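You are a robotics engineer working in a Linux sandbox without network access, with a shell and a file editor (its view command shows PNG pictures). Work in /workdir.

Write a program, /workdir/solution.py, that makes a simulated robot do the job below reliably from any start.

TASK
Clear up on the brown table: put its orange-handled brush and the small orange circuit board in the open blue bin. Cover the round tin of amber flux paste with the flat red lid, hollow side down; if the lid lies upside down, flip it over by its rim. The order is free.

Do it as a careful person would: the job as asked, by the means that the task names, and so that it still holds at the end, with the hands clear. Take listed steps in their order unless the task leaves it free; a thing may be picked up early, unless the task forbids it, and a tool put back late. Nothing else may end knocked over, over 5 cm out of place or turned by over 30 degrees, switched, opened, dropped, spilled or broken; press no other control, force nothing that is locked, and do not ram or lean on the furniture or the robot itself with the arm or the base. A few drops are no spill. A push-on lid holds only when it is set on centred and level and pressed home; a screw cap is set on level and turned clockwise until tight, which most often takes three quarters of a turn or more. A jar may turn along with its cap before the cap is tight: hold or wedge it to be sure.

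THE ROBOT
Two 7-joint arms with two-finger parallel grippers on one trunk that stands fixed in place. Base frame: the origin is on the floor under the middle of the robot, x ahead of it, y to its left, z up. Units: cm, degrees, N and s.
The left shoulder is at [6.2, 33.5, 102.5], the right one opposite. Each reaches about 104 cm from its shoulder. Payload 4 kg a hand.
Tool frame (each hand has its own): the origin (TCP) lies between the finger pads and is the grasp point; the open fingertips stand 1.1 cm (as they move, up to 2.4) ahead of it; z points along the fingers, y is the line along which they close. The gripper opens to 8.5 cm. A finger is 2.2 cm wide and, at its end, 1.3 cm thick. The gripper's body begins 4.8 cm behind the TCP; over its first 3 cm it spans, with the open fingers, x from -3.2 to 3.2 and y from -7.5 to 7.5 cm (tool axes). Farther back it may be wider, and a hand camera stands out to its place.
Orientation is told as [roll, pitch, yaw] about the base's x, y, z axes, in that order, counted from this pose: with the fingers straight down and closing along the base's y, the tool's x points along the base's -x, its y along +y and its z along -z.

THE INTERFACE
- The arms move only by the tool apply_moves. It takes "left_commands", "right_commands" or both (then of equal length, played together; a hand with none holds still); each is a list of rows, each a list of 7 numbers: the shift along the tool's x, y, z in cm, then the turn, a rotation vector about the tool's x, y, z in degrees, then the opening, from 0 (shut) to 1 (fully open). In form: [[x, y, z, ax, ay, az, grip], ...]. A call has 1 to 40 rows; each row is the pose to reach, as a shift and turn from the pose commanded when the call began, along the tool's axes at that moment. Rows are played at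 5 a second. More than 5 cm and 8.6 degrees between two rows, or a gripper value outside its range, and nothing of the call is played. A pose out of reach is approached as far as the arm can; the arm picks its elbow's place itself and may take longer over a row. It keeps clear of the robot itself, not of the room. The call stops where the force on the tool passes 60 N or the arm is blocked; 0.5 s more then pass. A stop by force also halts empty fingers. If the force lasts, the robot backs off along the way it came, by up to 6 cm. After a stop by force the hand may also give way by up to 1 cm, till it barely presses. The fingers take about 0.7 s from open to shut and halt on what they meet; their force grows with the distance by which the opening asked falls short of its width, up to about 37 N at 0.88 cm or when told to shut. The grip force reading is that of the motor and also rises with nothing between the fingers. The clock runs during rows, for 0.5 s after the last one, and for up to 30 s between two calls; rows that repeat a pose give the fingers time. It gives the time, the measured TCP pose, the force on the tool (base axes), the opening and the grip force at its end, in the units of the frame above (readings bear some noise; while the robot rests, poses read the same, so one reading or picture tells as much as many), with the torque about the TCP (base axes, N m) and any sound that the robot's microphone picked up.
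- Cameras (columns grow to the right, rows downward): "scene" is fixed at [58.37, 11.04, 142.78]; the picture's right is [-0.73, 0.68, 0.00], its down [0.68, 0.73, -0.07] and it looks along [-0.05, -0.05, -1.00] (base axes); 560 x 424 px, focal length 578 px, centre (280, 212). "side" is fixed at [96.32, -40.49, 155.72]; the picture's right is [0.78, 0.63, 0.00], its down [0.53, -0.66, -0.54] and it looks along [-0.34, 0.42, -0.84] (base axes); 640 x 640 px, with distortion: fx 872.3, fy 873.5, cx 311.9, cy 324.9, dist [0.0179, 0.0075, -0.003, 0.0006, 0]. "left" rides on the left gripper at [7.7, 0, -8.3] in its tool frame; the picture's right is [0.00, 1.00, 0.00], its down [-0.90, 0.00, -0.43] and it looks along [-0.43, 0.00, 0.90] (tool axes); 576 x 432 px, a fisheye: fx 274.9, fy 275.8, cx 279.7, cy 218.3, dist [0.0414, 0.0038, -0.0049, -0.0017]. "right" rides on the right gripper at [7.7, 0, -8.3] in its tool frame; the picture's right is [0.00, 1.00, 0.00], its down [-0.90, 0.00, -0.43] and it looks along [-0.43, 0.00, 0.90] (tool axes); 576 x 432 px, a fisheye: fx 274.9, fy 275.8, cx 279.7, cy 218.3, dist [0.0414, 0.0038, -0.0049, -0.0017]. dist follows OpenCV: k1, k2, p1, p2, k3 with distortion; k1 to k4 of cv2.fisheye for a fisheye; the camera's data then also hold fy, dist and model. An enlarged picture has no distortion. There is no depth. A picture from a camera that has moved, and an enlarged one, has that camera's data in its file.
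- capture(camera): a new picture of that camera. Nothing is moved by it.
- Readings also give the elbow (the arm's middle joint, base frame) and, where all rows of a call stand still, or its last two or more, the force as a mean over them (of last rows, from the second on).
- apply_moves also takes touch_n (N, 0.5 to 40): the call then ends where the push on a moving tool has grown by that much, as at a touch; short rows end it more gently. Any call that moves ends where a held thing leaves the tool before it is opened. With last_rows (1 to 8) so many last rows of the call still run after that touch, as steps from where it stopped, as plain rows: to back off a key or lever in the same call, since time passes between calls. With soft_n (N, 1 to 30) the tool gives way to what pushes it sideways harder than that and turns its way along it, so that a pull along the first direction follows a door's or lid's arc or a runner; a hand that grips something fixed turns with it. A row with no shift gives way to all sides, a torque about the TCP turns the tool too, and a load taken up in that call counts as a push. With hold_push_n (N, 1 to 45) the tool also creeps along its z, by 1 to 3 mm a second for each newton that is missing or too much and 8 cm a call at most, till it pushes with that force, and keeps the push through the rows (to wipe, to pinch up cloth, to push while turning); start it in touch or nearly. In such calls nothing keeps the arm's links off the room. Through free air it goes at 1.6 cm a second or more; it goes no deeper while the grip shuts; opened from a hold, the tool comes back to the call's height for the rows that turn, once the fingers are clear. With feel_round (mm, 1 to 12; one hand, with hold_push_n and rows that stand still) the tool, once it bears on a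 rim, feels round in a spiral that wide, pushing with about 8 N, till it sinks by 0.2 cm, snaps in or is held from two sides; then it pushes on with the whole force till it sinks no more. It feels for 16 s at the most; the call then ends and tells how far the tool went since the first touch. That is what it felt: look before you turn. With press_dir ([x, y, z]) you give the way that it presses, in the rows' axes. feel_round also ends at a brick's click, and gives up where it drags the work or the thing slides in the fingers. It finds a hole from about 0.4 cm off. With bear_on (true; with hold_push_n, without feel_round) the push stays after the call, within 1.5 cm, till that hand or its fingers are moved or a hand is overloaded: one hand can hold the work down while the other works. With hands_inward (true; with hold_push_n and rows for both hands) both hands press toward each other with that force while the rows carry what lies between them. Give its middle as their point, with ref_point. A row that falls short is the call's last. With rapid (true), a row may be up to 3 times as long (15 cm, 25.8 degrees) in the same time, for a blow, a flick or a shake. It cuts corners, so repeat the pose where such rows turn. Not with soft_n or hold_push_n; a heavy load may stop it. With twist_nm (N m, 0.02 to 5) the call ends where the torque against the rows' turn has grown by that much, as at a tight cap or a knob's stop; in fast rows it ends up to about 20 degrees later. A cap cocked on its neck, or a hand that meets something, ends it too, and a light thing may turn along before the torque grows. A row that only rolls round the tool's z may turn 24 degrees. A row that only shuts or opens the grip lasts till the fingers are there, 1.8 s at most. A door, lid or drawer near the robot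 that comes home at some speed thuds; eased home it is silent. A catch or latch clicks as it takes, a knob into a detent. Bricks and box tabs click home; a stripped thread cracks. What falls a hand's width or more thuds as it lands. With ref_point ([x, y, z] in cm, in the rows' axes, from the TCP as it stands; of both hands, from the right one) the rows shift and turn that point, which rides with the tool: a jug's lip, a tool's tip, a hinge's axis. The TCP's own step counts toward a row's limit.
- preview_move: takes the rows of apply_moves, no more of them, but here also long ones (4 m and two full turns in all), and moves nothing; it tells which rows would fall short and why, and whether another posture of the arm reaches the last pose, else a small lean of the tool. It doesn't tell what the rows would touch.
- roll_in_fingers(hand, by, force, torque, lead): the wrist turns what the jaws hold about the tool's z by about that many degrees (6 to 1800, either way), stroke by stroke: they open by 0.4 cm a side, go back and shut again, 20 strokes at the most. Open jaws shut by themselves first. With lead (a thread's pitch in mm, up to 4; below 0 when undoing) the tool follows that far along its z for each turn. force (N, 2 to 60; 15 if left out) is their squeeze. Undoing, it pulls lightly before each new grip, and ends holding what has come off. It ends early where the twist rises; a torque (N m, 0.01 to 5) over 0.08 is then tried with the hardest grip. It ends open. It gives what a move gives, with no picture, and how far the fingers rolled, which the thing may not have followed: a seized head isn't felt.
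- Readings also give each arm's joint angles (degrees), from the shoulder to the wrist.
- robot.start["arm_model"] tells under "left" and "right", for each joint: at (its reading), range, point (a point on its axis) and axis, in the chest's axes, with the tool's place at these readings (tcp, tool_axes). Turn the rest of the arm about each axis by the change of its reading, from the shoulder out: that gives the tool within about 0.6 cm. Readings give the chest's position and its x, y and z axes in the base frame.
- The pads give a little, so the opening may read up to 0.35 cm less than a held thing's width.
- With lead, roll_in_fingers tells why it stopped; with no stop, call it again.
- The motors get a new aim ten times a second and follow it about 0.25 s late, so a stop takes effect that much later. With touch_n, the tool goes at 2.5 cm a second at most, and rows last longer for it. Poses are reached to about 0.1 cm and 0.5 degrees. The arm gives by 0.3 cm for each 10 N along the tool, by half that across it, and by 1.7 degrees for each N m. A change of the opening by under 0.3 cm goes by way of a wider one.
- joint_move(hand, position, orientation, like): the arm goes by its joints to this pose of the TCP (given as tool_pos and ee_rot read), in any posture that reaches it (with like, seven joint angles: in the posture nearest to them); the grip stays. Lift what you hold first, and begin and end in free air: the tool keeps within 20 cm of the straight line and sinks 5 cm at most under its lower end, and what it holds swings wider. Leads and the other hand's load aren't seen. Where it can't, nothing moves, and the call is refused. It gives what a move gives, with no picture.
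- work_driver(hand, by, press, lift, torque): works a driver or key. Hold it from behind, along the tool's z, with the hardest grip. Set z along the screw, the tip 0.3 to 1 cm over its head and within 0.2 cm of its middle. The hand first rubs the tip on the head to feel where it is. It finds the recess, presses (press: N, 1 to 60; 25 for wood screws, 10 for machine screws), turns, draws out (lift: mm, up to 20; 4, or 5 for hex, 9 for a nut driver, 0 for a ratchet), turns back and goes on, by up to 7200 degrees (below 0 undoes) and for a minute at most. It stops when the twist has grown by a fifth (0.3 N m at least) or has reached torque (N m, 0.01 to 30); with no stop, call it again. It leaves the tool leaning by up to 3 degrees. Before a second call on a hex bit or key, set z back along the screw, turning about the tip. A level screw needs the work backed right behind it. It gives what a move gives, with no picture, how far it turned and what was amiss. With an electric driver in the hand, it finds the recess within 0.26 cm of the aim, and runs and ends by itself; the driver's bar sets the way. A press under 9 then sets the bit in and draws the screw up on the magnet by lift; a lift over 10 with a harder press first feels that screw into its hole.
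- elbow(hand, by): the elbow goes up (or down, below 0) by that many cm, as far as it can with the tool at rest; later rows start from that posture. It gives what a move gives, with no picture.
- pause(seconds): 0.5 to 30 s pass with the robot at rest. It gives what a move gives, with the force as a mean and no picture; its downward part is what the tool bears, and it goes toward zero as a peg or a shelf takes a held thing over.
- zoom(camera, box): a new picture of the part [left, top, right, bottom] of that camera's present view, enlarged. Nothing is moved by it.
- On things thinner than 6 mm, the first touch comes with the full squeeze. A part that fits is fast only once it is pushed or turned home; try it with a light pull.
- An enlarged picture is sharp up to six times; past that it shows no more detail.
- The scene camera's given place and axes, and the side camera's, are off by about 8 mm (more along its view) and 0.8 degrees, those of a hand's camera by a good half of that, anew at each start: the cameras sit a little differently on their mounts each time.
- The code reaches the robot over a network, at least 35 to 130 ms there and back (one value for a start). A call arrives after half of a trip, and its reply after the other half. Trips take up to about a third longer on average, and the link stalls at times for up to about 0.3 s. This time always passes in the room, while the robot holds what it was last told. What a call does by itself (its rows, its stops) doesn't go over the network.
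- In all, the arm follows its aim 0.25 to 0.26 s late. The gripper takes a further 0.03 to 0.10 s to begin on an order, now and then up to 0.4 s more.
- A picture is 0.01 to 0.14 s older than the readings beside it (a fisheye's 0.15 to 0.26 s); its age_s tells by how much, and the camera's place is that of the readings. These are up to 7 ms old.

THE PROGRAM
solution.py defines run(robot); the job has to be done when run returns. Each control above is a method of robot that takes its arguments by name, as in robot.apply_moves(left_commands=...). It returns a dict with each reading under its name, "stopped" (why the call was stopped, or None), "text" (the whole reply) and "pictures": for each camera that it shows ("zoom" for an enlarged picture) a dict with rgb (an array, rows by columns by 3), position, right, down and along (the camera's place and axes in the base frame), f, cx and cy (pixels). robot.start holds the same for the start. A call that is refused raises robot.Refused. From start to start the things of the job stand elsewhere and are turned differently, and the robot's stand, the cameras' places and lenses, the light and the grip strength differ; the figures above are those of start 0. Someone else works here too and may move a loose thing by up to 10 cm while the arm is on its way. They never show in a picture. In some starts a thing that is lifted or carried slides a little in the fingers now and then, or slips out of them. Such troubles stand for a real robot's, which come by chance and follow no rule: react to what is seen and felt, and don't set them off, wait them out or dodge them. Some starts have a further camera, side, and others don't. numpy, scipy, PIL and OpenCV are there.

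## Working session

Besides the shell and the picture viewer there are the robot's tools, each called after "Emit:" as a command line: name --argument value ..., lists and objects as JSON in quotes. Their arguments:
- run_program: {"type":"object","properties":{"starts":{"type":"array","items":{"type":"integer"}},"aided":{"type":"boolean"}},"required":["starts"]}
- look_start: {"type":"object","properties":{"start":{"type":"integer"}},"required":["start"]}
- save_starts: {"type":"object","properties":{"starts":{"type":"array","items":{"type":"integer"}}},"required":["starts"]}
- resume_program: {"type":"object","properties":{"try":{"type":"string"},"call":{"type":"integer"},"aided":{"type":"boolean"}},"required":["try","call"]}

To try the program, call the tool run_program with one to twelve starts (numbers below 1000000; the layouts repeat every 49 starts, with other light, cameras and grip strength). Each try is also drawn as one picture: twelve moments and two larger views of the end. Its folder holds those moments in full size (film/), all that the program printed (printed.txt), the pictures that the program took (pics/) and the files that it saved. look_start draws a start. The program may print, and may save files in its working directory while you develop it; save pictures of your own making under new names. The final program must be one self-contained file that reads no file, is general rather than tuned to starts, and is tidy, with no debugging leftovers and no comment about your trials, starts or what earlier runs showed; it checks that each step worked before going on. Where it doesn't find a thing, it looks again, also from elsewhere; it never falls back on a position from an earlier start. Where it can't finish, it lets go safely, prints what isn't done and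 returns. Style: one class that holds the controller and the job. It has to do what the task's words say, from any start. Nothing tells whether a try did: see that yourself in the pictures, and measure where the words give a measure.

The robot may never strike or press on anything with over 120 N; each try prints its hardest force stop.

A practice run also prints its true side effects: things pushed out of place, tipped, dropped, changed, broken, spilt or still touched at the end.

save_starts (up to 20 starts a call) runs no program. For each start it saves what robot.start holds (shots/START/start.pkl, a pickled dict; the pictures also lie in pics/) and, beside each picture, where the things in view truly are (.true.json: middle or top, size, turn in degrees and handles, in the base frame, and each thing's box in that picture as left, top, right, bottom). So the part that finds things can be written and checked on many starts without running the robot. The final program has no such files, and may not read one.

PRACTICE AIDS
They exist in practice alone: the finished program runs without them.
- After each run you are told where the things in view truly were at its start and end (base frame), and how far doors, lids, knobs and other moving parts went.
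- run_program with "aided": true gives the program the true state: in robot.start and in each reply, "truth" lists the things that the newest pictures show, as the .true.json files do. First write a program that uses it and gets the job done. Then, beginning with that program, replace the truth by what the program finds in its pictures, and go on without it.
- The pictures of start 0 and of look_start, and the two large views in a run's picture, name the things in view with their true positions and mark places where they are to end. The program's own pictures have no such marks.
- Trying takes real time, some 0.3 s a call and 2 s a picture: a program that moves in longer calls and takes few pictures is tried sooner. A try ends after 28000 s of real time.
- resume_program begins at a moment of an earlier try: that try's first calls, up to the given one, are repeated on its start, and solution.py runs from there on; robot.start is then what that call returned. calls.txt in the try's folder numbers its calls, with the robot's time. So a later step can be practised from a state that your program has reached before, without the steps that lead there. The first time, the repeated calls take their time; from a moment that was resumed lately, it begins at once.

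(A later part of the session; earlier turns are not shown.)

```bash
cd /workdir && sed -n 230,292p src/n_job.py; cat t48.py; echo ------; cat t46.py; echo -----; cat t49.py; echo ----; cat dev/hook.py
```

```text
                         SIDE[giver] * np.array([78, 90, 102]), range(0, 360, 20))
        places = many_poses(spots[:, :3], "ZXZ", spots[:, 3:])
        giving, boxes = places @ np.linalg.inv(in_hand), self.obstacles()
        costs = ((spots[:, 2] - self.table[2]) / 5 + angle_between(giving, self.aim[giver]) / 60
                 + sum(self.hand_costs(giver, backed(giving, back), 2, boxes, lift=0) for back in (0, 8))
                 + sum(3 * (angle_between(giving, tool) < 28) for tool in self.load["dead_ends"])
                 + 6 * shortfall(reach_room(self.arm[taker], places @ pose(axes=FINGERS_DOWN)), 4, -8)
                 + shortfall(lowest(placed(giving, self.body(giver))) - self.table[2] - BIN_HEIGHT, 2, 1))
        kept = np.argsort(costs)[:min(150, np.isfinite(costs).sum())]
        places, costs = places[kept], costs[kept]
        holding, destinations = placed(np.linalg.inv(in_hand), hand_balls(2)), self.destinations("lid")
        plans = []
        for grasp in self.grasps["lid"]:
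            apart = distance_between(grasp["shut"], np.linalg.inv(in_hand))
            if grasp["top"] and grasp["cost"] < 8 and len(kept) and apart < 11:
                gap = gap_to_balls(placed(grasp["open"], hand_balls(grasp["opening"])), holding)
                taking = places @ grasp["open"]
                totals = (costs + grasp["cost"] + 4 * shortfall(gap, 1.2, 0.3) + apart / 2
                          + sum(self.hand_costs(taker, backed(taking, back), grasp["opening"], boxes, lift=0)
                                for back in (0, LOOKING_DISTANCE))
                          + self.doubt(len(kept)))
                best = totals.argmin()
                puts = np.isfinite(totals[best]) and self.puts(
                    taker, "lid", grasp, np.linalg.inv(grasp["shut"]), destinations, taking[best])
                plans += [(totals[best] + puts[0][0], places[best], grasp, puts[0])] if puts else []
        return sorted(plans, key=lambda plan: plan[0])[:6]

    # ------------------------------------------------------------ taking and putting

    def pinch(self, hand, place, grasp, firm=True):
        """Feel forward till the fingertips land, and shut them on the thing. Gives its pose as it was felt.

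        A thing that isn't firm there would tip before it is felt, so the fingers go hardly past where it is seen.
        """
        landing = place @ grasp["open"]
        self.must_move(hand, backed(landing, 1.1), touch_n=5)
        touched = self.feel_toward(hand, backed(landing, -grasp["beyond"] if firm else -0.12))
        depth = within(landing, self.tool(hand)[:3, 3])[2]
        if depth < -0.6:
            raise RuntimeError("the fingers met something too early")
        place = shifted(place, landing[:3, 2] * (depth + grasp["press"] * touched))
        first, last = place @ grasp["open"], place @ grasp["shut"]
        way = between(first, last, max(distance_between(first, last), 0.01) / 3.5, 90)
        self.play(hand, [first, *way], np.linspace(grasp["opening"], grasp["width"] + 0.1, len(way) + 1))
        self.set_opening(hand, grasp["squeeze"])
        width = self.width(hand)
        if not self.grips(hand, grasp) or not grasp["width"] - 0.75 < width < grasp["widest"]:
            self.play(hand, [last, first], [min(width + 0.5, FULL_OPENING)] * 2)
            raise RuntimeError(f"the fingers shut on {width:.2f} cm, not on {grasp['width']:.2f} cm")
        return place

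    def grips(self, hand, grasp):
        return self.width(hand) - grasp["squeeze"] > min(0.25, 0.4 * (grasp["width"] - grasp["squeeze"]))

    def take_load(self, name, hand, grasp, place, origin=None):
        self.load = {"name": name, "hand": hand, "grasp": grasp, "place": np.linalg.inv(self.tool(hand)) @ place,
                     "origin": origin, "troubles": self.troubles, "dead_ends": []}

    def check_load(self):
        if not self.grips(self.load["hand"], self.load["grasp"]):
            self.lose_load()

    def lift_out(self, hand):
from t46 import *
j=job('058_start444',12); P=j.things['brush']
g=[g for g in j.grasps['brush'] if abs(g['shut'][0,3]-3.6)<.01 and g['shut'][2,2]<-.999][0]
j.aim['left']=P@g['shut']; j.tool=lambda h:j.aim[h]; j.width=lambda h:3.4
j.take_load('brush','left',g,P); del j.things['brush']
j.must_move=lambda h,w,**k: print('to',w[:3,3]-j.aim[h][:3,3])
j.lift_out('left')
------
from vw import *
def job(run,k):
    d=pickle.load(open(f'runs/{run}/v{k:02d}.pkl','rb'))
    class R: start=pickle.load(open(f'shots/{int(run[-3:])%49}/start.pkl','rb')); Refused=Exception
    j=TableJob(R)
    for a,b in d['state'].items(): setattr(j,a,b)
    j.aim={h:looking_pose(WORKPLACE, WORKPLACE + np.multiply((-17, 29, 46), [1, SIDE[h], 1]), 10 * SIDE[h]) for h in HANDS}
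    return j
if __name__=='__main__':
    j=job('057_start444',16)
    print(j.things['brush'][:3,3],j.table)
    sh,c=j.shifts_on_table('brush')
    for i in np.argsort(c)[:8]:
        parts=placed(np.array([shifted(j.things['brush'],sh[i]*u) for u in np.linspace(0.1,1,10)]),body_balls('brush'))
        print(sh[i,:2],round(c[i],1),np.round(j.taking_costs('brush',[sh[i]]),1))
    print([(round(p[0],1),p[1],(p[3]-p[2])[:2,3]) for p in j.drags('brush')])
    print(j.free_for_the_bin(),[(round(p[0],1),p[1]) for p in j.picks('brush')])
-----
import glob,re,collections
# joint moves made with a load, and losses noticed right after them
tot=collections.Counter()
for r in sorted(glob.glob('runs/0[345]*_start*')):
    try: L=open(r+'/log.txt').read().split('\n'); C=[l.split() for l in open(r+'/calls.txt')]
    except OSError: continue
    if not L[0].startswith(('#2','#1')): continue
    kind={int(c[0]):c[3] for c in C if len(c)>3 and c[0].isdigit()}
    name=None; start=None; n=0
    for i,l in enumerate(L):
        m=re.match(r'\s*#(\d+)',l)
        if m: n=int(m.group(1))
        m=re.search(r' fetch (\w+)',l)
        if m: name=m.group(1)
        if ' felt ' in l and start is None: start=n
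        lost='has left the fingers' in l
        if start is not None and (lost or ' lower ' in l or 'shut on' in l):
            if 'shut on' not in l:
                end=n
                if lost:
                    nx=[re.match(r'#(\d+)',x) for x in L[i+1:i+6]]; nx=[int(x.group(1)) for x in nx if x]
                    where='lift' if 'lift_out' in l or "'fetch', 'check_load'" in l else 'straight' if "'play'" in l else 'after travel'
                    tot[name,'lost',where]+=1
                    if where=='after travel': print(r[5:],name,n,[kind.get(k,'')[:5] for k in range(n,n+9)])
                else: tot[name,'arrived','joint' if any(kind.get(k)=='joint_move' for k in range(start,end)) else 'straight']+=1
            start=None
for k in sorted(tot): print(k,tot[k])
----


# ---- dev hook
import pickle as _pk, traceback as _tb, time as _tm
np.set_printoptions(precision=2, suppress=True, linewidth=200)
_N = {"lid": "lid", "bin": "parts bin", "board": "audio board", "brush": "flat brush", "tin": "tin of flux paste"}
def _d(P):
    if P is None: return "None"
    return "[%.1f %.1f %.1f y%.0f t%.0f]" % (*P[:3, 3], np.degrees(np.arctan2(P[1, 0], P[0, 0])), np.degrees(np.arccos(np.clip(P[2, 2], -1, 1))))
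_log = open('log.txt', 'w')
_print = print
def print(*a, **k):
    _print(*a, [l.strip().split(', in ')[-1] for l in _tb.format_exc().split('\n') if 'File' in l][1:] if str(a[0]).startswith('Trying') else '', file=_log, flush=True)
    if str(a[0]).startswith(('Trying', 'Not done', 'The job')): _print(str(a[0])[:20], *[str(x)[:60] for x in a[1:]])
class _Spy:
    def __init__(self, robot): self._r = robot; self.truth = {}; self.n = 0; self.why = []; self.t = 0; self.note(robot.start)
    def note(self, r):
        for t in r.get("truth") or []: self.truth[t["name"]] = t
        self.t = r.get("t", self.t)
    def __getattr__(self, k):
        v = getattr(self._r, k)
        if k in ("start", "Refused") or not callable(v): return v
        def f(**kw):
            self.n += 1
            try: r = v(**kw)
            except self._r.Refused as e:
                self.why.append(k + " " + str(e)[:60]); raise
            self.note(r)
            if k == "preview_move" and "fall short" in r["text"]: self.why.append(r["text"][:260])
            if r.get("stopped") and not (kw.get("touch_n") == 2): print("   #%d stop: %s" % (self.n, r["stopped"][:90]))
            if r.get("sound") or "sound" in r["text"] and "no sound" not in r["text"]:
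                print("   #%d snd:" % self.n, [l for l in r["text"].split("\n") if "sound" in l][:1])
            return r
        return f
class Dev(TableJob):
    k = 0
    def log(self, *a): print("#%d t%.0f" % (self.robot.n, self.robot.t), *a, flush=True)
    def err(self, n, P):
        t = self.robot.truth.get(_N[n])
        if t is None or P is None: return ""
        e = P[:3, 3] - t["centre"]
        return "(e%.2f,%.2f" % (e[0], e[1]) + (",%.2f t%.0f" % (e[2], t["tilt"]) if n == "lid" else "") + ")"
    last = {}
    def state(self):
        o = []
        for n, P in [("bin", self.bin), ("lid", self.lid), *self.things.items()]:
            if P is None: continue
            q = self.last.get(n); e = self.err(n, P); t = self.robot.truth.get(_N[n])
            big = t is not None and np.abs(P[:3, 3] - t["centre"])[:2].max() > 0.35
            if q is None or distance_between(q, P) > 0.5 or big: o.append("%s%s%s" % (n, _d(P), e)); self.last[n] = P
            else: o.append(n[:2])
        return " ".join(o)
    def pictures(self, *w):
        v = super().pictures(*w); Dev.k += 1
        for x in v: x["hands"] = {h: (self.tool(h), self.width(h)) for h in HANDS}
        _pk.dump(dict(views=[{k: x[k] for k in x if k not in ("red", "blue", "orange", "green", "glare", "clear")} for x in v], truth=dict(self.robot.truth), n=self.robot.n,
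                      state={k: getattr(self, k) for k in ("table", "bin", "lid", "things", "load", "stowed", "released", "mount", "clutter", "covered_tin")}), open("v%02d.pkl" % Dev.k, "wb"))
        return v
    def survey(self):
        super().survey(); self.log("survey v%d" % Dev.k, self.state(), "stowed", list(self.stowed), "clutter", len(self.clutter))
    def glance(self, *a, **k):
        v = super().glance(*a, **k); self.log("glance v%d" % Dev.k, self.state()); return v
    def fetch(self, name, plans):
        self.log("fetch", name, ["%.1f %s %s" % (p[0], p[1][0], "T" if p[2]["top"] else "H") for p in plans[:3]])
        super().fetch(name, plans)
    def pinch(self, hand, place, grasp, firm=True):
        self.log("pinch", hand, "tool", _d(place @ grasp["open"]), "in thing", grasp["shut"][:3, 3], grasp["shut"][:3, 2], "" if firm else "LOOSE")
        r = super().pinch(hand, place, grasp, firm); self.log("  felt", r[:3, 3] - place[:3, 3], "w %.2f" % self.width(hand)); return r
    def measure_load(self):
        old = self.load["place"]; r = super().measure_load(); P = self.tool(self.load["hand"]) @ self.load["place"]
        self.log("load v%d %s moved %.2f cm %.1f deg" % (Dev.k, r, distance_between(old, self.load["place"]), angle_between(old, self.load["place"])), _d(P), self.err("lid", P), "w %.2f" % self.width(self.load["hand"])); return r
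    def lower(self, place, leeway):
        self.log("lower", self.load["name"], _d(place), "tool", _d(place @ np.linalg.inv(self.load["place"])))
        super().lower(place, leeway)
    def travel(self, hand, goal, then=()):
        self.robot.why = []; r = super().travel(hand, goal, then)
        if not r: self.log("  no travel", hand, _d(goal), [round(float(reach_room(self.arm[hand], x)), 1) for x in (goal, *then)], sorted(set(self.robot.why)))
        return r
    def must_move(self, hand, *w, **k):
        try: super().must_move(hand, *w, **k)
        except RuntimeError:
            self.log("  short %.1f cm %.1f deg" % (distance_between(w[-1], self.tool(hand)), angle_between(w[-1], self.tool(hand))), self.joints(hand), [l[:200] for l in self.reading["text"].split("\n") if "short" in l or "reach" in l]); raise
    def feel_toward(self, hand, goal):
        r = super().feel_toward(hand, goal); self.log("  feel", r, "short", self.tool(hand)[:3, 3] - goal[:3, 3]); return r
    def has_moved(self, name, hand, place):
        keep = []; pics = self.pictures
        self.pictures = lambda *w: keep.append(pics(*w)) or keep[-1]
        r = super().has_moved(name, hand, place); del self.pictures
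        views = table_views(keep[0], self.bin); seen, score = find_flat(name, views, self.table, {o: self.things[o] for o in self.things if o != name}, place)
        self.log("close v%d" % Dev.k, name, r, "score %.2f d %.2f orange %.2f" % (score, distance_between(seen, place), shows_face(name, views, place)), self.err(name, place), self.err(name, seen)); return r
    def drags(self, name):
        r = super().drags(name); self.log("drag", name, ["%.1f %s %s to %s" % (p[0], p[1][0], _d(p[2]), (p[3] - p[2])[:2, 3]) for p in r[:2]]); return r
    def play(self, hand, tools, openings=None, **o):
        r = super().play(hand, tools, openings, **o)
        if "hold_push_n" in o: self.log("  dragged", r, self.tool(hand)[:3, 3] - tools[-1][:3, 3], self.reading[hand + "_force"])
        return r
    def hand_over(self):
        self.log("hand_over"); super().hand_over()
def run(robot):
    t0 = _tm.process_time(); j = Dev(_Spy(robot)); j.work(); j.log("end cpu %.0f" % (_tm.process_time() - t0))
```

```bash
cd /workdir && cat src/a_head.py src/b_geom.py src/a_things.py src/e_plan.py
```

```text
"""Put the brush and the circuit board in the blue bin and cover the flux tin with the red lid.

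The hand cameras first learn how they sit on their mounts and find the table. Each round then looks at everything
anew, chooses what to move and how, and carries that out with checks by sight, touch and the width of the grip. The
lid is always held by its rim; to turn it over, one hand stands it on edge and the other takes it from its top side.

Units are cm, degrees, N and s. A pose is a 4 x 4 matrix; unless said otherwise it is in the base frame.
"""
import itertools

import cv2
import numpy as np
from scipy import ndimage
from scipy.optimize import least_squares
from scipy.spatial import cKDTree
from scipy.spatial.transform import Rotation

HANDS = ("left", "right")
OTHER = {"left": "right", "right": "left"}
SIDE = {"left": 1, "right": -1}
X, Y, Z = np.eye(3)

# The robot.
FINGERS_DOWN = np.diag([-1.0, 1.0, -1.0])
FULL_OPENING = 8.5
CAMERA_PLACE = np.array([7.7, 0.0, -8.3])
CAMERA_AXES = np.array([[0.0, -0.9026, -0.4305], [1.0, 0.0, 0.0], [0.0, -0.4305, 0.9026]])
WRIST_BEHIND_TCP = 30.95
UPPER_ARM, FOREARM = 42.1, 31.4

# Where a low table in front of the robot is first looked for.
WORKPLACE = np.array([59.0, 4.0, 38.0])

CLEARANCE = 2.5             # hands and loads pass so high over the bin
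APPROACH = 2.5              # the last stretch toward a grasp runs along the fingers
LOOKING_DISTANCE = 12.0     # a hand looks at a held lid from so far back
RELEASE_GAP = 0.9           # the fingers open so much wider than a flat thing to let it go
GOOD_MATCH = 0.54           # a flat thing is taken as found from this match with its shape on
MOST_MISSES = 3             # after so many failed grasps a thing is dragged to another place
MOST_SEARCHES = 11          # after so many vain looks for the lid the job goes on without it
MOST_STEPS = 32


# ---------------------------------------------------------------- geometry

def unit(v):
    v = np.asarray(v, float)
    return v / np.linalg.norm(v, axis=-1, keepdims=True)


def turn(axis, degrees):
    return Rotation.from_rotvec(unit(axis) * np.radians(degrees)).as_matrix()


def pose(position=(0, 0, 0), axes=np.eye(3)):
    result = np.eye(4)
    result[:3, :3], result[:3, 3] = axes, position
    return result


def flat_pose(x, y, z, yaw):
    return pose((x, y, z), turn(Z, yaw))


def many_poses(positions, order, angles):
    """A stack of poses from positions and from angles about the axes in that order, each turning the next along."""
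    result = np.tile(np.eye(4), (len(angles), 1, 1))
    result[:, :3, :3], result[:, :3, 3] = Rotation.from_euler(order, angles, degrees=True).as_matrix(), positions
    return result


def small_pose(values):
    """The pose for a shift and a rotation vector in degrees."""
    return pose(values[:3], Rotation.from_rotvec(values[3:6], degrees=True).as_matrix())


def axes_from(z, y):
    """Axes with this z and with their y as near to the given one as can be."""
    z = unit(z)
    y = unit(y - z * np.dot(y, z))
    return np.column_stack([np.cross(y, z), y, z])


def shifted(frame, offset):
    """The pose, or each of a stack of poses, shifted in the base frame."""
    result = np.array(frame)
    result[..., :3, 3] += offset
    return result


def backed(tool, distance):
    return shifted(tool, -distance * tool[..., :3, 2])


def carry(frame, points):
    """Points given in the frame (or in each of a stack of frames), in the base frame."""
    return points @ np.swapaxes(frame[..., :3, :3], -1, -2) + frame[..., None, :3, 3]


def within(frame, points):
    return (points - frame[:3, 3]) @ frame[:3, :3]


def angle_between(a, b):
    return np.degrees(np.arccos(np.clip(((a[..., :3, :3] * b[..., :3, :3]).sum((-1, -2)) - 1) / 2, -1, 1)))


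def distance_between(a, b):
    return np.linalg.norm(a[:3, 3] - b[:3, 3])


def same_place(a, b):
    """Whether two sightings (None: not seen) agree."""
    return a is b or (a is not None and b is not None and distance_between(a, b) < 0.6)


def between(a, b, step, turn_step):
    """Poses along the straight way from a (left out) to b."""
    count = max(1, int(np.ceil(max(distance_between(a, b) / step, angle_between(a, b) / turn_step))))
    twist = Rotation.from_matrix(a[:3, :3].T @ b[:3, :3]).as_rotvec()
    return [pose(a[:3, 3] + (b[:3, 3] - a[:3, 3]) * u, a[:3, :3] @ Rotation.from_rotvec(twist * u).as_matrix())
            for u in np.arange(1, count + 1) / count]


def pose_from_reading(position, angles):
    return pose(position, Rotation.from_euler("xyz", angles, degrees=True).as_matrix() @ FINGERS_DOWN)


def reading_angles(tool):
    return Rotation.from_matrix(tool[:3, :3] @ FINGERS_DOWN).as_euler("xyz", degrees=True).tolist()


def tip_reach(opening):
    """How far the fingertips stand ahead of the TCP: they swing on links and advance as they shut."""
    return np.sqrt(5.75 ** 2 - (opening / 2 - 0.58) ** 2) - 3.35


def looking_pose(target, eye, yaw):
    """The tool pose that puts the hand's camera at eye and sees the target clear of the fingers."""
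    axes = axes_from(target - eye, turn(Z, yaw) @ Y) @ turn(Y, 8)
    return pose(eye - axes @ CAMERA_PLACE, axes)


# ---------------------------------------------------------------- arm kinematics

POSTURE_SEEDS = np.array([[a, 80, c, 80, e, f, g] for a, c, e, f, g in itertools.product(
    (-30, 30), (-50, 0, 50), (-100, 0, 100), (-50, 50), (-90, 90))], float)


def read_arm(start, hand):
    model = start["arm_model"][hand]
    arm = {key: np.array(model[key], float) for key in ("at", "range", "point", "tcp")}
    arm["axis"] = unit(model["axis"])
    arm["tool"] = Rotation.from_matrix(np.transpose(model["tool_axes"])).as_matrix()
    arm["chest"] = np.array(start["chest position"], float)
    arm["shoulder"] = arm["chest"] + [*arm["point"][0, :2], arm["point"][1, 2]]
    return arm


def arm_frames(arm, joints):
    """For each row of joint angles: the TCP, the tool's axes, and a point and the axis of each joint."""
    axes, origin = np.tile(np.eye(3), (len(joints), 1, 1)), np.tile(arm["chest"], (len(joints), 1))
    points, directions = [], []
    for j in range(7):
        points.append(axes @ arm["point"][j] + origin)
        directions.append(axes @ arm["axis"][j])
        change = np.outer(joints[:, j] - arm["at"][j], arm["axis"][j])
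        axes = axes @ Rotation.from_rotvec(change, degrees=True).as_matrix()
        origin = points[-1] - axes @ arm["point"][j]
    return axes @ arm["tcp"] + origin, axes @ arm["tool"], np.stack(points, 1), np.stack(directions, 1)


def solve_joints(arm, seeds, tool, rounds=36):
    """Damped least squares from each seed, easing away from the joints' ends: angles, and which arrived."""
    joints = np.array(seeds, float)
    low, high = arm["range"].T
    for left in range(rounds, -1, -1):
        tcp, axes, points, directions = arm_frames(arm, joints)
        error = np.hstack([(tool[:3, 3] - tcp) / 30,
                           Rotation.from_matrix(tool[:3, :3] @ axes.transpose(0, 2, 1)).as_rotvec()])
        if not left:
            return joints, np.linalg.norm(error, axis=1) < 0.01
        jacobian = np.concatenate([np.cross(directions, tcp[:, None] - points) / 30, directions], 2)
        inverse = jacobian @ np.linalg.inv(jacobian.transpose(0, 2, 1) @ jacobian + 2e-3 * np.eye(6))
        ease = -0.05 * (left > 6) * ((2 * joints - low - high) / (high - low)) ** 5 * (np.arange(7) != 3)
        step = np.degrees((inverse @ (error - (ease[:, None] @ jacobian)[:, 0])[..., None])[..., 0] + ease)
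        joints += step * np.minimum(1, 25 / np.abs(step).max(1, keepdims=True).clip(1e-9))
        joints[:, ::2] = (joints[:, ::2] + 180) % 360 - 180
        joints[:, 1::2] = np.clip(joints[:, 1::2], low[1::2], high[1::2])


def postures(arm, tools, now):
    """Postures at the first tool pose from which the others can be followed, the most comfortable first."""
    low, high = arm["range"].T
    first, good = solve_joints(arm, np.vstack([POSTURE_SEEDS, now]), tools[0])
    first = joints = first[good]
    cost = np.abs(first - now).sum(1) / 60
    for i, tool in enumerate(tools):
        if i and len(first):
            earlier = joints
            joints, good = solve_joints(arm, earlier, tool, rounds=10)
            cost = cost + np.where(good & (np.abs(joints - earlier).max(1) < 100), 0, np.inf)
        if not len(first):
            return []
        room = np.minimum(joints - low, high - joints) + 35 * (np.arange(7) == 3)
        elbow = arm_frames(arm, joints)[2][:, 3]
        cost = cost + np.where(room.min(1) > 4, 0, np.inf) + (
            (np.maximum(0, 45 - room) ** 2).sum(1) / 80 + np.maximum(0, 20 - np.abs(joints[:, 5])) / 4
            - elbow[:, 2] / 5 + np.maximum(0, 25 - elbow[:, 0]) + np.maximum(0, 22 - np.abs(elbow[:, 1])) / 2
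        ) / len(tools)
    chosen = []
    for i in np.argsort(cost):
        if np.isfinite(cost[i]) and all(np.abs(first[i] - q).max() > 30 for q in chosen):
            chosen.append(first[i])
    return chosen[:4]


def reach_room(arm, tools):
    """Roughly how many cm each tool pose lies inside the arm's reach (below 0: outside)."""
    along = tools[..., :3, 2]
    wrist = tools[..., :3, 3] - WRIST_BEHIND_TCP * along
    span = wrist - arm["shoulder"]
    length = np.linalg.norm(span, axis=-1)
    bent = np.clip(length, 30, UPPER_ARM + FOREARM)
    at_shoulder = np.degrees(np.arccos((UPPER_ARM ** 2 + bent ** 2 - FOREARM ** 2) / (2 * UPPER_ARM * bent)))
    at_wrist = np.degrees(np.arccos((FOREARM ** 2 + bent ** 2 - UPPER_ARM ** 2) / (2 * FOREARM * bent)))
    droop = np.degrees(np.arccos(span[..., 2] / length)) - at_shoulder
    kink = np.degrees(np.arccos(np.clip((along * span).sum(-1) / length, -1, 1)))
    kink = np.minimum(kink + 0.3 * at_wrist, np.maximum(kink - 0.2 * at_wrist, 108))
    off_trunk = np.hypot(wrist[..., 0], np.maximum(np.abs(wrist[..., 1]) - 15, 0)) - 25
    return np.min([72.6 - length, length - 34, (120 - droop) / 2, (110 - kink) / 2, off_trunk], axis=0)


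# ---------------------------------------------------------------- shapes

def combined(*axes):
    return np.array(list(itertools.product(*axes)), float)


def without(things, *names):
    return {name: place for name, place in things.items() if name not in names}


def balls(radius, xs, ys, zs):
    return combined(xs, ys, zs, [radius])


def as_balls(points, radius=0.0):
    return np.column_stack([points, np.full(len(points), radius)])


def placed(frame, parts):
    """Balls given in the frame (or in each of a stack of frames), in the base frame."""
    middles = carry(frame, parts[:, :3])
    return np.concatenate([middles, np.broadcast_to(parts[:, 3:], (*middles.shape[:-1], 1))], -1)


def rounded_outline(half_x, half_y, radius, z):
    angles = np.radians(np.linspace(0, 90, 7))
    corner = np.column_stack([half_x - radius + radius * np.cos(angles), half_y - radius + radius * np.sin(angles),
                              np.full(len(angles), z)])
    return np.vstack([corner * [*signs, 1] for signs in combined((1, -1), (1, -1))])


def finger_balls(opening):
    """Balls (x, y, z, radius) that make up the ends of the fingers, in the tool frame."""
    tip, half, sides = tip_reach(opening), opening / 2, np.array([[-1], [1]])
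    return np.vstack([balls(0.4, (-0.7, 0.7), (sides * (half + np.array([0.4, 0.9]))).flat, (tip - 0.4,)),
                      balls(0.65, (-0.5, 0.5), sides[:, 0] * (half + 0.65), tip - np.array([1.2, 2.1, 3.0]))])


def hand_balls(opening):
    """Balls that make up the fingers, their knuckles, the gripper's body, its camera and the wrist."""
    knuckle = np.array([opening / 2 + 2.5, tip_reach(opening) - 5.2])
    links = [(*knuckle, 1.0), (*(knuckle - (1.4, -0.8)), 1.1), (*(knuckle + (1.3, -7.8)) / 2, 1.6)]
    return np.vstack([
        finger_balls(opening),
        [(x, side * y, z, radius) for y, z, radius in links for side in (-1, 1) for x in (-0.55, 0.55)],
        balls(3.8, (0,), (0,), (-8.6, -11.5)),
        balls(4.6, (0,), (0,), np.arange(-15, -36, -4.0)),
        balls(2.0, (-3.8, 5.5, 8.4), (-1, 1), (-9.8,)),
        balls(2.4, (5.8,), (-2.6, 0, 2.6), (-15.2,))])


def arm_balls(tool, opening, elbow):
    """Balls on all of an arm that may hide something from a camera, in the base frame."""
    links = np.vstack([balls(1.0, (0,), (-6.7, 6.7), np.arange(-9, -3.5)), balls(1.0, (0,), (-5, 5), (-8.6,))])
    forearm = np.linspace(backed(tool, WRIST_BEHIND_TCP)[:3, 3], elbow, 8)
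    return np.vstack([placed(tool, np.vstack([hand_balls(opening), links])), as_balls(forearm, 5.5)])


# The lid's frame lies in the middle of its body: x along it, z out of its top. Its top has a raised ring round a
# sunk panel; its hollow side has a thin skirt, and at each end a tab on which it stands.
LID_HALF = np.array([8.5, 4.9, 0.85])
RING_WIDTH, TOP_PANEL, HOLLOW_PANEL, TAB_END = 1.25, 0.48, 0.18, -1.85
LID_SHAPE = np.vstack([rounded_outline(8.52, 4.9, 2.95, -0.82), rounded_outline(8.52, 4.9, 2.95, 0.55),
                       rounded_outline(8.1, 4.48, 2.53, 0.85), combined((-8.55, 8.55), (-2.35, 2.35), (-1.78, 0.3))])
LID_UNDERSIDE = np.vstack([rounded_outline(8.4, 4.8, 2.85, -0.82),
                           combined(np.arange(-5.5, 5.6, 0.5), (-4.8, 4.8), (-0.82,)),
                           combined((-8.5, 8.5), np.linspace(-2.3, 2.3, 9), (TAB_END, -0.82)),
                           combined(np.arange(-7, 7.1, 0.5), np.arange(-3.5, 3.6, 0.5), (HOLLOW_PANEL,))])

# The bin's frame lies in the middle of its foot, with the low wall toward -y. Boxes are (middle, half size).
BIN_SHAPE = np.vstack([combined((-7.37, 7.37), (-11.62, 11.62), (12.3,)), combined((-6.9, 6.9), (-10.9, 10.9), (0,))])
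BIN_HEIGHT, BIN_FLOOR = 12.5, 0.4
BIN_BOXES = np.array([[(side * 7.15, 0, 6.25), (0.35, 11.75, 6.25)] for side in (-1, 1)]
                     + [[(side * 6.8, -11.4, 6.25), (0.7, 0.35, 6.25)] for side in (-1, 1)]
                     + [[(0, 11.3, 6.25), (7.5, 0.45, 6.25)], [(0, 10.7, 11), (7.5, 0.9, 0.9)],
                        [(0, -11.2, 3.4), (7.5, 0.55, 3.4)], [(0, 0, 0), (7, 11, BIN_FLOOR)]])
BIN_EDGES = np.array([(-7.3, -11.5, 12.4), (-7.3, 11.5, 12.4), (7.3, 11.5, 12.4), (7.3, -11.5, 12.4),
                      (6.5, -11.2, 12.4), (6.5, -11.2, 6.6), (-6.5, -11.2, 6.6), (-6.5, -11.2, 12.4)])

# Flat things have their frame on the table under their middle, x along them (the brush: toward its bristles).
TABLE_HALF = 20.85
HALF_SIZE = {"board": (5.1, 3.15, 0.7), "brush": (7.85, 1.7, 0.55), "tin": (3.0, 3.0, 0.8)}
FLAT_BOXES = {"board": [(0, 0, HALF_SIZE["board"])], "brush": [(-3.5, 0, (4.35, 1, 0.55)), (4.35, 0, (3.5, 1.7, 0.55))],
              "tin": [(0, yaw, (3, 1.25, 0.8)) for yaw in (0, 45, 90, 135)]}       # x of the middle, yaw, half size
FACE_HEIGHT = {"board": 0.3, "brush": 0.8, "tin": 1.5}
HANDLE_PROFILE = ((-7.85, -7.6, -7.0, -5.0, -1.0, 0.4, 1.6, 2.6), (0.1, 0.6, 0.95, 0.9, 0.6, 0.75, 1.6, 1.65))


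def body_balls(name):
    """Balls along the edge of a thing, in its own frame."""
    if name == "lid":
        rim = np.vstack([rounded_outline(7.7, 4.1, 2.1, 0)[::2], combined(np.arange(-4.2, 5, 1.4), (-4.1, 4.1), (0,))])
        return np.vstack([as_balls(rim, 0.85),
                          balls(0.3, (-8.5, 8.5), np.linspace(-2.3, 2.3, 7), (TAB_END + 0.3, -0.5))])
    x, y, z = HALF_SIZE[name]
    return balls(z, np.linspace(z - x, x - z, 9), (z - y, 0, y - z), (z,))


def flat_boxes(things):
    """Boxes (pose, half size) round flat things in these poses."""
    return [(place @ flat_pose(x, 0, half[2], yaw), np.array(half))
            for name, place in things.items() for x, yaw, half in FLAT_BOXES[name]]


def face_of(name, points):
    """Which points in its own frame lie on the orange face of a flat thing."""
    x, y = points[..., 0], points[..., 1]
    if name == "tin":
        return np.hypot(x, y) < 2.8
    if name == "board":
        return (np.abs(x) < HALF_SIZE[name][0]) & (np.abs(y) < HALF_SIZE[name][1])
    return np.abs(y) < np.interp(x, *HANDLE_PROFILE, left=0, right=0)


# ---------------------------------------------------------------- grasps and clearances

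def lid_box(place):
    return place @ pose(-0.5 * Z), LID_HALF + [0.2, 0, 0.5]


def lowest(parts):
    return (parts[..., 2] - parts[..., 3]).min(-1)


def gap_to_boxes(parts, boxes):
    """For each set of balls, how far it stays from the nearest of the boxes (pose, half size)."""
    middles, gaps = parts[..., :3].reshape(-1, 3).T.copy(), np.full(parts[..., 0].size, 99.0)
    for place, half in boxes:
        outside = np.abs(place[:3, :3].T @ (middles - place[:3, 3:])) - np.reshape(half, (3, 1))
        gaps = np.minimum(gaps, np.sqrt((np.maximum(outside, 0) ** 2).sum(0)) + np.minimum(outside.max(0), 0))
    return (gaps.reshape(parts.shape[:-1]) - parts[..., 3]).min(-1)


def gap_to_balls(parts, others):
    distance = np.linalg.norm(parts[..., :, None, :3] - others[:, :3], axis=-1)
    return (distance - parts[..., :, None, 3] - others[:, 3]).min((-1, -2), initial=99)


def shortfall(value, wanted, least):
    """A cost: 0 where the value is as large as wanted, 1 at the least that will do, endless below."""
    return np.where(value < least, np.inf, np.maximum(0, wanted - value) / (wanted - least))


def rim_grasp(edge, normal, top, pitch, lean, flip):
    """A pinch on the lid's rim at the edge point: on the ring from its top side, else on the skirt in its hollow.

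    The tool stands at pitch to the lid's plane and leans along the rim. The inner fingertip lands on the panel
    ("open") and slides out to the rim while the fingers close ("shut").
    """
    face, sin, cos = 1 if top else -1, np.sin(np.radians(pitch)), np.cos(np.radians(pitch))
    along = turn(normal, lean) @ (-face * sin * Z - cos * normal)
    axes = axes_from(along, normal * flip)
    at_tab, at_corner = abs(normal[0]) > 0.9, 0 < abs(normal[0]) < 0.9
    ring = RING_WIDTH + (LID_HALF[2] - TOP_PANEL) * cos / sin - 0.35 * at_corner
    thickness = (ring if top else 0.28) + 0.2 * at_tab
    width, opening = (thickness / sin, 2.9 - 0.4 * at_corner) if top else (thickness, 2.0)
    level = (TOP_PANEL if top else HOLLOW_PANEL) + face * (1.1 * abs(np.sin(np.radians(lean))) + 1.15 * max(0, -cos))

    def tool(inset, gap):
        return pose(edge - inset * normal + level * Z + axes[:, 1] * flip * gap / 2 - along * tip_reach(gap), axes)

    if top:
        cost = (max(abs(pitch - 76) / 9, (71 - pitch) / 3) + abs(lean) / 3
                + (1.5 if at_tab else 9 if at_corner else 0.2 * abs(edge[0])))
    else:
        cost = abs(pitch - 90) / 6 + abs(lean) / 14 * (1 - 0.5 * at_tab) + 2 * abs(normal[0] * normal[1])
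    return {"open": tool(thickness + (0.6 if top else 0.85), opening), "shut": tool(thickness, width),
            "opening": opening, "width": width, "squeeze": 0, "beyond": 0.5, "press": -0.08, "top": top, "cost": cost,
            "widest": width + (0.3 if top else 0.75), "spot": edge - 2 * normal}


def flat_grasp(x, width, opening, squeeze, lean, flip, cost):
    """A grasp across a flat thing, x along it, with the fingertips just off the table and leaning along it."""
    axes = turn(Y, lean) @ turn(Z, 90 - 90 * flip) @ FINGERS_DOWN
    tips = x * X + 1.1 * abs(np.sin(np.radians(lean))) * Z
    return {"open": pose(tips - axes[:, 2] * tip_reach(opening), axes),
            "shut": pose(tips - axes[:, 2] * tip_reach(width), axes),
            "opening": opening, "width": width, "squeeze": squeeze, "beyond": 1.1, "press": 0.18, "top": True,
            "widest": width + 0.75, "cost": cost + abs(lean) / 14}


def all_grasps():
    """The board's thin edge is held by the corners of leaning fingertips, lightly: else they ride up over it."""
    sides = [(np.array([x, side * 4.9, 0]), side * Y) for side in (1, -1) for x in (-4.2, -2.1, 0, 2.1, 4.2)]
    ends = [(side * 8.7 * X, side * X) for side in (1, -1)]
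    corners = [(np.array([7.1 * a, 3.5 * b, 0]), unit([a, b, 0])) for a, b in combined((1, -1), (1, -1))]
    leans, flips = (-12, 12, -19, 19, -27, 27, -35, 35), (1, -1)
    return {
        "lid": [rim_grasp(*rim, True, pitch, 0, flip) for rim in sides + ends for pitch in (86, 76, 69, 62)
                for flip in flips]
        + [rim_grasp(*rim, True, pitch, lean, flip) for rim in corners for pitch in (86, 79) for lean in (0, -6, 6)
           for flip in flips]
        + [rim_grasp(*rim, False, pitch, lean, flip) for rim in sides + ends + corners for pitch in (90, 80, 97, 104)
           for lean in (0, -7, 7, -13, 13, -20, 20, -26, 26) for flip in flips],
        "board": [flat_grasp(x, 6.3, opening, 5.85, lean, flip, 0.5 * abs(x) + 2 * (8 - opening))
                  for x in (0, -1.5, 1.5, -3, 3) for opening in (8, 7.2) for lean in leans for flip in flips],
        "brush": [flat_grasp(x, width, width + 1.5, 0, lean, flip, 0.5 * max(0, -1 - x))
                  for x, width in ((3.6, 3.3), (-1, 1.6), (-2.5, 1.7), (-4.5, 1.8), (-6, 1.9))
                  for lean in (0, *leans) for flip in flips]}
```

```bash
cd /workdir && cat src/m_motion.py
```

```text
# ---------------------------------------------------------------- the controller and the job

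class TableJob:
    """Drives the robot through the job. A step that goes wrong raises RuntimeError and is planned anew."""

    def __init__(self, robot):
        self.robot = robot
        self.reading = robot.start
        self.arm = {hand: read_arm(robot.start, hand) for hand in HANDS}
        self.aim = {hand: self.tool(hand) for hand in HANDS}
        self.opening = {hand: FULL_OPENING for hand in HANDS}
        self.mount = {hand: np.eye(4) for hand in HANDS}
        self.grasps = all_grasps()
        self.chance = np.random.default_rng(0)
        self.table = WORKPLACE
        self.calibrated = False
        self.bin = self.lid = None
        self.things = {}                    # flat things on the table, by name
        self.clutter = np.zeros((0, 3))     # points on the small things that are to stay as they are
        self.stowed = {}                    # what was put in the bin, with its pose in the bin's frame
        self.released = {}                  # what has left a hand and is unseen or astray: its pose in the bin, or None
        self.misses = {name: [] for name in self.grasps}        # where the fingers have failed to take each thing
        self.known_lid = None               # the lid's pose as last seen from close by or laid down
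        self.lid_searches = 0               # how often in a row the lid has not been found
        self.covered_tin = None             # where the tin was when the lid went over it
        self.vanished_tin = None            # where the tin was when it went out of sight under the hovering lid
        self.load = None                    # what a hand holds: name, hand, grasp, and "place" in the tool frame
        self.views = []
        self.troubles = 0

    # ------------------------------------------------------------ readings and moves

    def tool(self, hand):
        return pose_from_reading(self.reading[hand + "_tool_pos"], self.reading[hand + "_ee_rot"])

    def width(self, hand):
        return self.reading[hand + "_grip_width"]

    def joints(self, hand):
        return np.array(self.reading[hand + "_joint angles"], float)

    def holds(self, hand):
        return self.load is not None and self.load["hand"] == hand

    def forget_load(self):
        if self.load["name"] != "lid":
            self.released[self.load["name"]] = None
        self.load = None

    def lose_load(self):
        name = self.load["name"]
        self.forget_load()
        raise RuntimeError(f"the {name} has left the fingers")

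    def body(self, hand):
        """Balls on the hand and on what it holds, in the tool frame."""
        parts = hand_balls(self.width(hand))
        if self.holds(hand):
            return np.vstack([parts, placed(self.load["place"], body_balls(self.load["name"]))])
        return parts

    def rows(self, hand, tools, openings):
        relative = np.linalg.inv(self.aim[hand]) @ np.array(tools)
        twists = Rotation.from_matrix(relative[:, :3, :3]).as_rotvec(degrees=True)
        return np.column_stack([relative[:, :3, 3], twists, np.clip(np.array(openings) / FULL_OPENING, 0, 1)]).tolist()

    def play(self, hand, tools, openings=None, **options):
        """Play tool poses as rows. True if the hand arrived, False if it was stopped or fell short."""
        openings = [self.opening[hand]] * len(tools) if openings is None else list(openings)
        size = 20 if max(angle_between(self.aim[hand], tool) for tool in tools) > 100 else 40
        for i in range(0, len(tools), size):
            rows = self.rows(hand, tools[i:i + size], openings[i:i + size])
            self.reading = self.robot.apply_moves(**{hand + "_commands": rows}, **options)
            goal, now = tools[i:i + size][-1], self.tool(hand)
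            self.opening[hand] = openings[i:i + size][-1]
            if self.holds(hand) and "left the tool" in (self.reading["stopped"] or ""):
                self.aim[hand] = now
                self.lose_load()
            near = distance_between(goal, now) < 0.7 and angle_between(goal, now) < 2.5
            arrived = near and not self.reading["stopped"]
            self.aim[hand] = goal if arrived else now
            if not arrived:
                return False
        return True

    def move(self, hand, *waypoints, step=3.0, **options):
        """Go through the waypoints on straight lines, more slowly with a load."""
        pace = 0.6 if self.holds(hand) else 1
        tools = [self.aim[hand]]
        for waypoint in waypoints:
            tools += between(tools[-1], waypoint, min(step, 3.5 * pace), 7.5 * pace)
        return self.play(hand, tools[1:], **options)

    def must_move(self, hand, *waypoints, **options):
        if not self.move(hand, *waypoints, **options):
            raise RuntimeError(f"the {hand} hand did not arrive ({self.reading['stopped']})")

    def check_not_stopped(self, hand):
        if self.reading["stopped"]:
            raise RuntimeError(f"the {hand} arm was stopped on its way ({self.reading['stopped']})")

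    def feel_toward(self, hand, goal):
        """Creep toward the goal. True if something was touched on the way."""
        return not self.move(hand, goal, step=0.1, touch_n=2)

    def set_opening(self, hand, opening):
        self.play(hand, [self.aim[hand]] * 2, [opening] * 2)

    def can_follow(self, hand, waypoints):
        """Whether the arm gets through the waypoints on straight lines from the posture that it has now."""
        tools = [self.aim[hand]]
        for waypoint in waypoints:
            tools += between(tools[-1], waypoint, 40, 60)
        rows = self.rows(hand, tools[1:], [self.opening[hand]] * (len(tools) - 1))
        try:
            reply = self.robot.preview_move(**{hand + "_commands": rows})
        except self.robot.Refused:
            return False
        return "fall short" not in reply["text"]

    def raised(self, hand, tool):
        """The pose, lifted if need be so that the hand and its load pass over all that stands on the table."""
        top = self.table[2] + BIN_HEIGHT
        if self.lid is not None:
            top = max(top, carry(self.lid, LID_SHAPE)[:, 2].max())
        return shifted(tool, Z * max(0, top + CLEARANCE - lowest(placed(tool, self.body(hand)))))

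    def straight_way(self, hand, start, goal):
        """Waypoints up from the start, across and down to the goal, or None if the other hand is in the way."""
        ends = np.array([self.raised(hand, start), self.raised(hand, goal)])
        across = between(*ends, 4, 10)
        ends = shifted(ends, Z * max(self.raised(hand, tool)[2, 3] - tool[2, 3] for tool in across))
        other = placed(self.tool(OTHER[hand]), self.body(OTHER[hand]))
        passing = placed(np.array(between(*ends, 4, 10)), self.body(hand))
        return [*ends, goal] if gap_to_balls(passing, other).min() > 2 else None

    def travel(self, hand, goal, then=()):
        """Go to the goal in a posture from which the further waypoints can be followed. False if there is none."""
        way = self.straight_way(hand, self.aim[hand], goal)
        if way and self.can_follow(hand, [*way, *then]):
            if self.move(hand, *way):
                return True
            self.check_not_stopped(hand)
        height = self.table[2] + (36 if self.holds(hand) else 30)
        start, end = (shifted(tool, Z * max(0, height - tool[2, 3])) for tool in (self.aim[hand], goal))
        chain = [end]
        for waypoint in (goal, *then):
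            chain += between(chain[-1], waypoint, 25, 50)
        for posture in postures(self.arm[hand], chain, self.joints(hand)):
            if self.aim[hand][2, 3] < height - 1:
                self.move(hand, start)
            try:
                self.reading = self.robot.joint_move(hand=hand, position=end[:3, 3].tolist(),
                                                     orientation=reading_angles(end), like=posture.tolist())
            except self.robot.Refused:
                continue
            self.aim[hand] = self.tool(hand)
            self.check_not_stopped(hand)
            if distance_between(end, self.aim[hand]) < 1.5 and self.can_follow(hand, [goal, *then]):
                self.must_move(hand, goal)
                return True
        return False

    def park(self, hand, others_goals=()):
        """Take the hand to its own side, high up, from where its camera sees the table.

        It goes farther out if the other hand is near, or will be at its goals.
        """
        other = np.array([self.tool(OTHER[hand]), *others_goals])
        other = placed(np.concatenate([other, shifted(other, 12 * Z)]), hand_balls(2)).reshape(-1, 4)
        goals = [looking_pose(WORKPLACE, WORKPLACE + np.multiply(eye, [1, SIDE[hand], 1]), 10 * SIDE[hand])
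                 for eye in ((-17, 29, 46), (-15, 24, 44), (-20, 20, 44), (-14, 40, 42), (-10, 48, 38))]
        for goal in sorted(goals, key=lambda goal: -min(gap_to_balls(placed(goal, hand_balls(2)), other), 6)):
            if distance_between(goal, self.tool(hand)) < 1 or self.travel(hand, goal):
                return
        raise RuntimeError(f"the {hand} hand cannot get out of the way")

    # ------------------------------------------------------------ looking

    def pictures(self, *wishes):
        """For each (hand, target, radius) an enlarged picture of what lies within the radius about the target."""
        self.reading = self.robot.pause(seconds=0.5)
        arms = np.vstack([arm_balls(self.tool(hand), self.width(hand), self.reading[hand + "_elbow"])
                          for hand in HANDS])
        views = []
        for hand, target, radius in wishes:
            lens = self.robot.start["pictures"][hand]
            x, y, z = within(self.tool(hand) @ pose(CAMERA_PLACE, CAMERA_AXES), np.asarray(target, float))
            off_axis = np.arctan2(np.hypot(x, y), z)
            middle = [lens["cx"], lens["cy"]] + lens["f"] * off_axis * unit([x + 1e-9, y])
            half = np.clip(lens["f"] * np.arctan(radius / np.linalg.norm([x, y, z])), 30, 165)
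            middle = np.clip(middle, half, np.array(lens["rgb"].shape[1::-1]) - half)
            box = np.concatenate([middle - half, middle + half]).astype(int).tolist()
            shot = self.robot.zoom(camera=hand, box=box)["pictures"]["zoom"]
            axes = Rotation.from_matrix(np.column_stack([shot["right"], shot["down"], shot["along"]])).as_matrix()
            nominal = pose(shot["position"], axes)
            views.append(with_masks({
                "rgb": np.asarray(shot["rgb"]), "f": shot["f"], "centre": np.array([shot["cx"], shot["cy"]]),
                "hand": hand, "nominal": nominal, "camera": nominal @ self.mount[hand], "robot": arms}))
        return views

    def calibrate_cameras(self):
        """Look from several sides with both hands, to learn how their cameras sit and to find the table."""
        views = []
        for eye, yaw, target in (((-14, 21, 48), 10, (0, 0, 0)), ((-16, 16, 30), 0, (-6, 2, 0)),
                                 ((3, 17, 47), 85, (0, 2, 0))):
            places = {hand: WORKPLACE + np.multiply([target, eye], [1, SIDE[hand], 1]) for hand in HANDS}
            arrived = [hand for hand in HANDS if self.travel(hand, looking_pose(*places[hand], yaw * SIDE[hand]))]
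            views += self.pictures(*[(hand, places[hand][0], 32) for hand in arrived])
        self.mount, features = calibrate(views)
        views = [with_masks(dict(view, camera=view["nominal"] @ self.mount[view["hand"]])) for view in views]
        table = find_table(views, features)
        if table is None:
            raise RuntimeError("the table is not found")
        self.table, self.calibrated = table, True
        return views

    def look_from(self, hand, target, eye):
        """A picture of the target from about that place (none if the hand cannot get there)."""
        tools = np.array([looking_pose(target, eye + back * unit(self.arm[hand]["shoulder"] - eye), yaw)
                          for back in (0, 4, 8, 13) for yaw in range(-180, 180, 30)])
        other = placed(self.tool(OTHER[hand]), self.body(OTHER[hand]))
        costs = (np.repeat([0, 1, 2, 3.5], 12) + [angle_between(tool, self.aim[hand]) / 70 for tool in tools]
                 + 2 * shortfall(reach_room(self.arm[hand], tools), 5, 1)
                 + shortfall(gap_to_balls(placed(tools, self.body(hand)), other), 14, 8))
        for i in np.argsort(costs)[:4]:
            if np.isfinite(costs[i]) and self.travel(hand, tools[i]):
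                return self.pictures((hand, target, 30))
        return []

    def note_things(self, views, whole):
        """Update the flat things on the table. Unless the views show the whole table, what they hide is kept."""
        views = table_views(views, self.bin)
        if self.lid is not None:        # a highlight on the lid may look orange
            views = [dict(view, clear=view["clear"] & ~silhouette(view, carry(self.lid, LID_SHAPE))) for view in views]
        found = {name: place for name, place in self.things.items()
                 if shows_face(name, views, place) > (0.1 if whole else -0.8) and not (whole and name in self.released)}
        for name in HALF_SIZE:
            if (self.load and name == self.load["name"]) or (name in self.released and not whole):
                continue
            others = without(found, name)
            place, score = find_flat(name, views, self.table, others)
            if score > GOOD_MATCH + 0.12 * (name in self.stowed):
                if not whole and name in found and distance_between(place, found[name]) < 0.9:
                    place = find_flat(name, views + table_views(self.views, self.bin), self.table, others, place)[0]
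                found[name] = place
        self.things = found

    def note_released(self, views):
        """See where the things that have left a hand lie: in the bin, flat on the table, or astray on something."""
        for name, expected in list(self.released.items()):
            if expected is not None and name not in self.things:
                if shows_face(name, bin_views(views, self.bin), self.bin @ expected) > -0.3:
                    self.stowed[name] = self.released.pop(name)
                    continue
            others = without(self.flat_things(), name)
            own = [dict(view, clear=view["clear"] & ~box_shadows(view, others)) for view in views]
            place, score = find_astray(name, own, self.table, self.obstacles(name), self.chance)
            if name in self.things and score < face_matches(name, own, self.things[name][None])[0] + 0.15:
                del self.released[name]
            elif score > 0.35 and self.is_in_bin(place):
                self.things, self.released = without(self.things, name), without(self.released, name)
                self.stowed[name] = np.linalg.inv(self.bin) @ place
            elif score > GOOD_MATCH:
                self.things[name] = place @ pose(0.5 * Z)       # so that the fingers clear what it lies on
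        self.stowed = without(self.stowed, *self.things)

    def survey(self):
        """Find everything anew, with empty hands. What is missed is looked for from other places too."""
        if self.calibrated:
            for hand in sorted(HANDS, key=lambda hand: self.aim[hand][2, 3]):
                self.park(hand)
            views = self.pictures(*[(hand, self.table, 32) for hand in HANDS])
            views += self.look_over_bin()
        else:
            views = self.calibrate_cameras()
        for eye in ((-8, 14, 42), (6, -12, 42), (-16, -4, 34), None):
            self.bin = find_bin(views, self.table)
            self.lid = None if self.bin is None else find_lid(views, self.table, self.bin, self.known_lid)
            self.lid_searches = 0 if self.lid is not None else self.lid_searches + 1
            if self.lid is not None or (self.bin is not None and self.lid_searches > MOST_SEARCHES):
                self.note_things(views, whole=True)
                self.note_released(views)
                missing = {"board", "brush"} - {*self.things, *self.stowed}
                if eye is None or not (self.released or (missing and self.tin_is_covered())):
                    break
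            if eye is None:
                raise RuntimeError("the bin or the lid is not found")
            hand = "left" if eye[1] > 0 else "right"
            self.park(OTHER[hand])
            target = next((self.things[name][:3, 3] for name in self.released if name in self.things), self.table)
            views = views[-5:] + self.look_from(hand, target, target + eye + self.chance.normal(0, 2, 3))
        self.views = views
        points = find_clutter(table_views(views, self.bin), self.table, self.things)
        shaded = gap_to_boxes(as_balls(points)[:, None], self.obstacles(*self.things)) < 1.3
        self.clutter = points[~shaded]

    def look_over_bin(self):
        target = self.table if self.bin is None else self.bin[:3, 3]
        return self.look_from("left", (target + self.table) / 2, target + 44 * Z)

    def glance(self, hand, target):
        """Look from where the hands are, for anything may have been moved: at the target and at the whole table."""
        views = self.pictures((hand, target, 16), (OTHER[hand], self.table, 32))
        if self.load and self.load["name"] != "lid":
            held = carry(self.tool(hand) @ self.load["place"], body_balls(self.load["name"])[:, :3])
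            views = [dict(view, clear=view["clear"] & ~silhouette(view, held, 2.5)) for view in views]
        planes = bin_planes(views, carry(self.bin, combined((-7, 0, 7), (-10, 0, 10), (1, 6, 11))))
        seeds = [shifted(self.bin, offset) for offset in combined((0, -5, 5), (0, -5, 5), (0,))]
        if planes[:, 4].sum() > 30:
            poses, misfits = fit_outline(planes, BIN_SHAPE, seeds, upright=True)
            stayed = outline_misfit(planes, BIN_SHAPE, self.bin[None])[0]
            if misfits[0] < stayed - 0.15 and distance_between(poses[0], self.bin) > 0.6:
                self.bin = poses[0]
        self.note_things(views, whole=False)
        return views

    def confirm_lid(self, close_views):
        """The pose of the lid at rest, made more exact by views from close by; None if it isn't there."""
        views = close_views * 2 + self.views
        self.known_lid = either_way_up(views, self.lid, self.bin)[0]
        if self.known_lid[:3, 2] @ self.lid[:3, 2] < 0:
            raise RuntimeError("the lid lies the other way up")
        seen = track_lid(close_views, self.lid, self.bin)
        if seen is not None and distance_between(seen, self.lid) < 0.8 and angle_between(seen, self.lid) < 8:
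            return refit_lid(views, seen, self.bin, (0.8,))[0]
        return seen

    def has_moved(self, name, hand, place):
        """Whether the hand that is about to take a flat thing sees that it no longer lies in this pose."""
        views = table_views(self.pictures((hand, place[:3, 3], 12)), self.bin)
        seen, score = find_flat(name, views, self.table, without(self.things, name), place)
        lies_elsewhere = name not in self.released and score > 0.3 and distance_between(seen, place) > 1
        return lies_elsewhere or shows_face(name, views, place) < -0.3

    def measure_load(self):
        """See how the lid sits in the fingers now. False if the pictures don't tell."""
        tool = self.tool(self.load["hand"])
        guess = tool @ self.load["place"]
        lid = track_lid(self.pictures(*[(hand, guess[:3, 3], 13) for hand in HANDS]), guess, self.bin)
        if lid is not None:
            self.load["place"] = np.linalg.inv(tool) @ lid
        return lid is not None

    def search_tin(self, hand):
        """With the lid lifted, look for the tin with the free hand: it may have lain under the lid."""
        for eye in ((-14, 14, 40), (4, 18, 42), (-24, 6, 36)):
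            if "tin" in self.things:
                break
            views = self.look_from(hand, self.table, self.table + np.multiply(eye, [1, SIDE[hand], 1]))
            if views:
                self.note_things(views, whole=False)
        self.park(hand)
```

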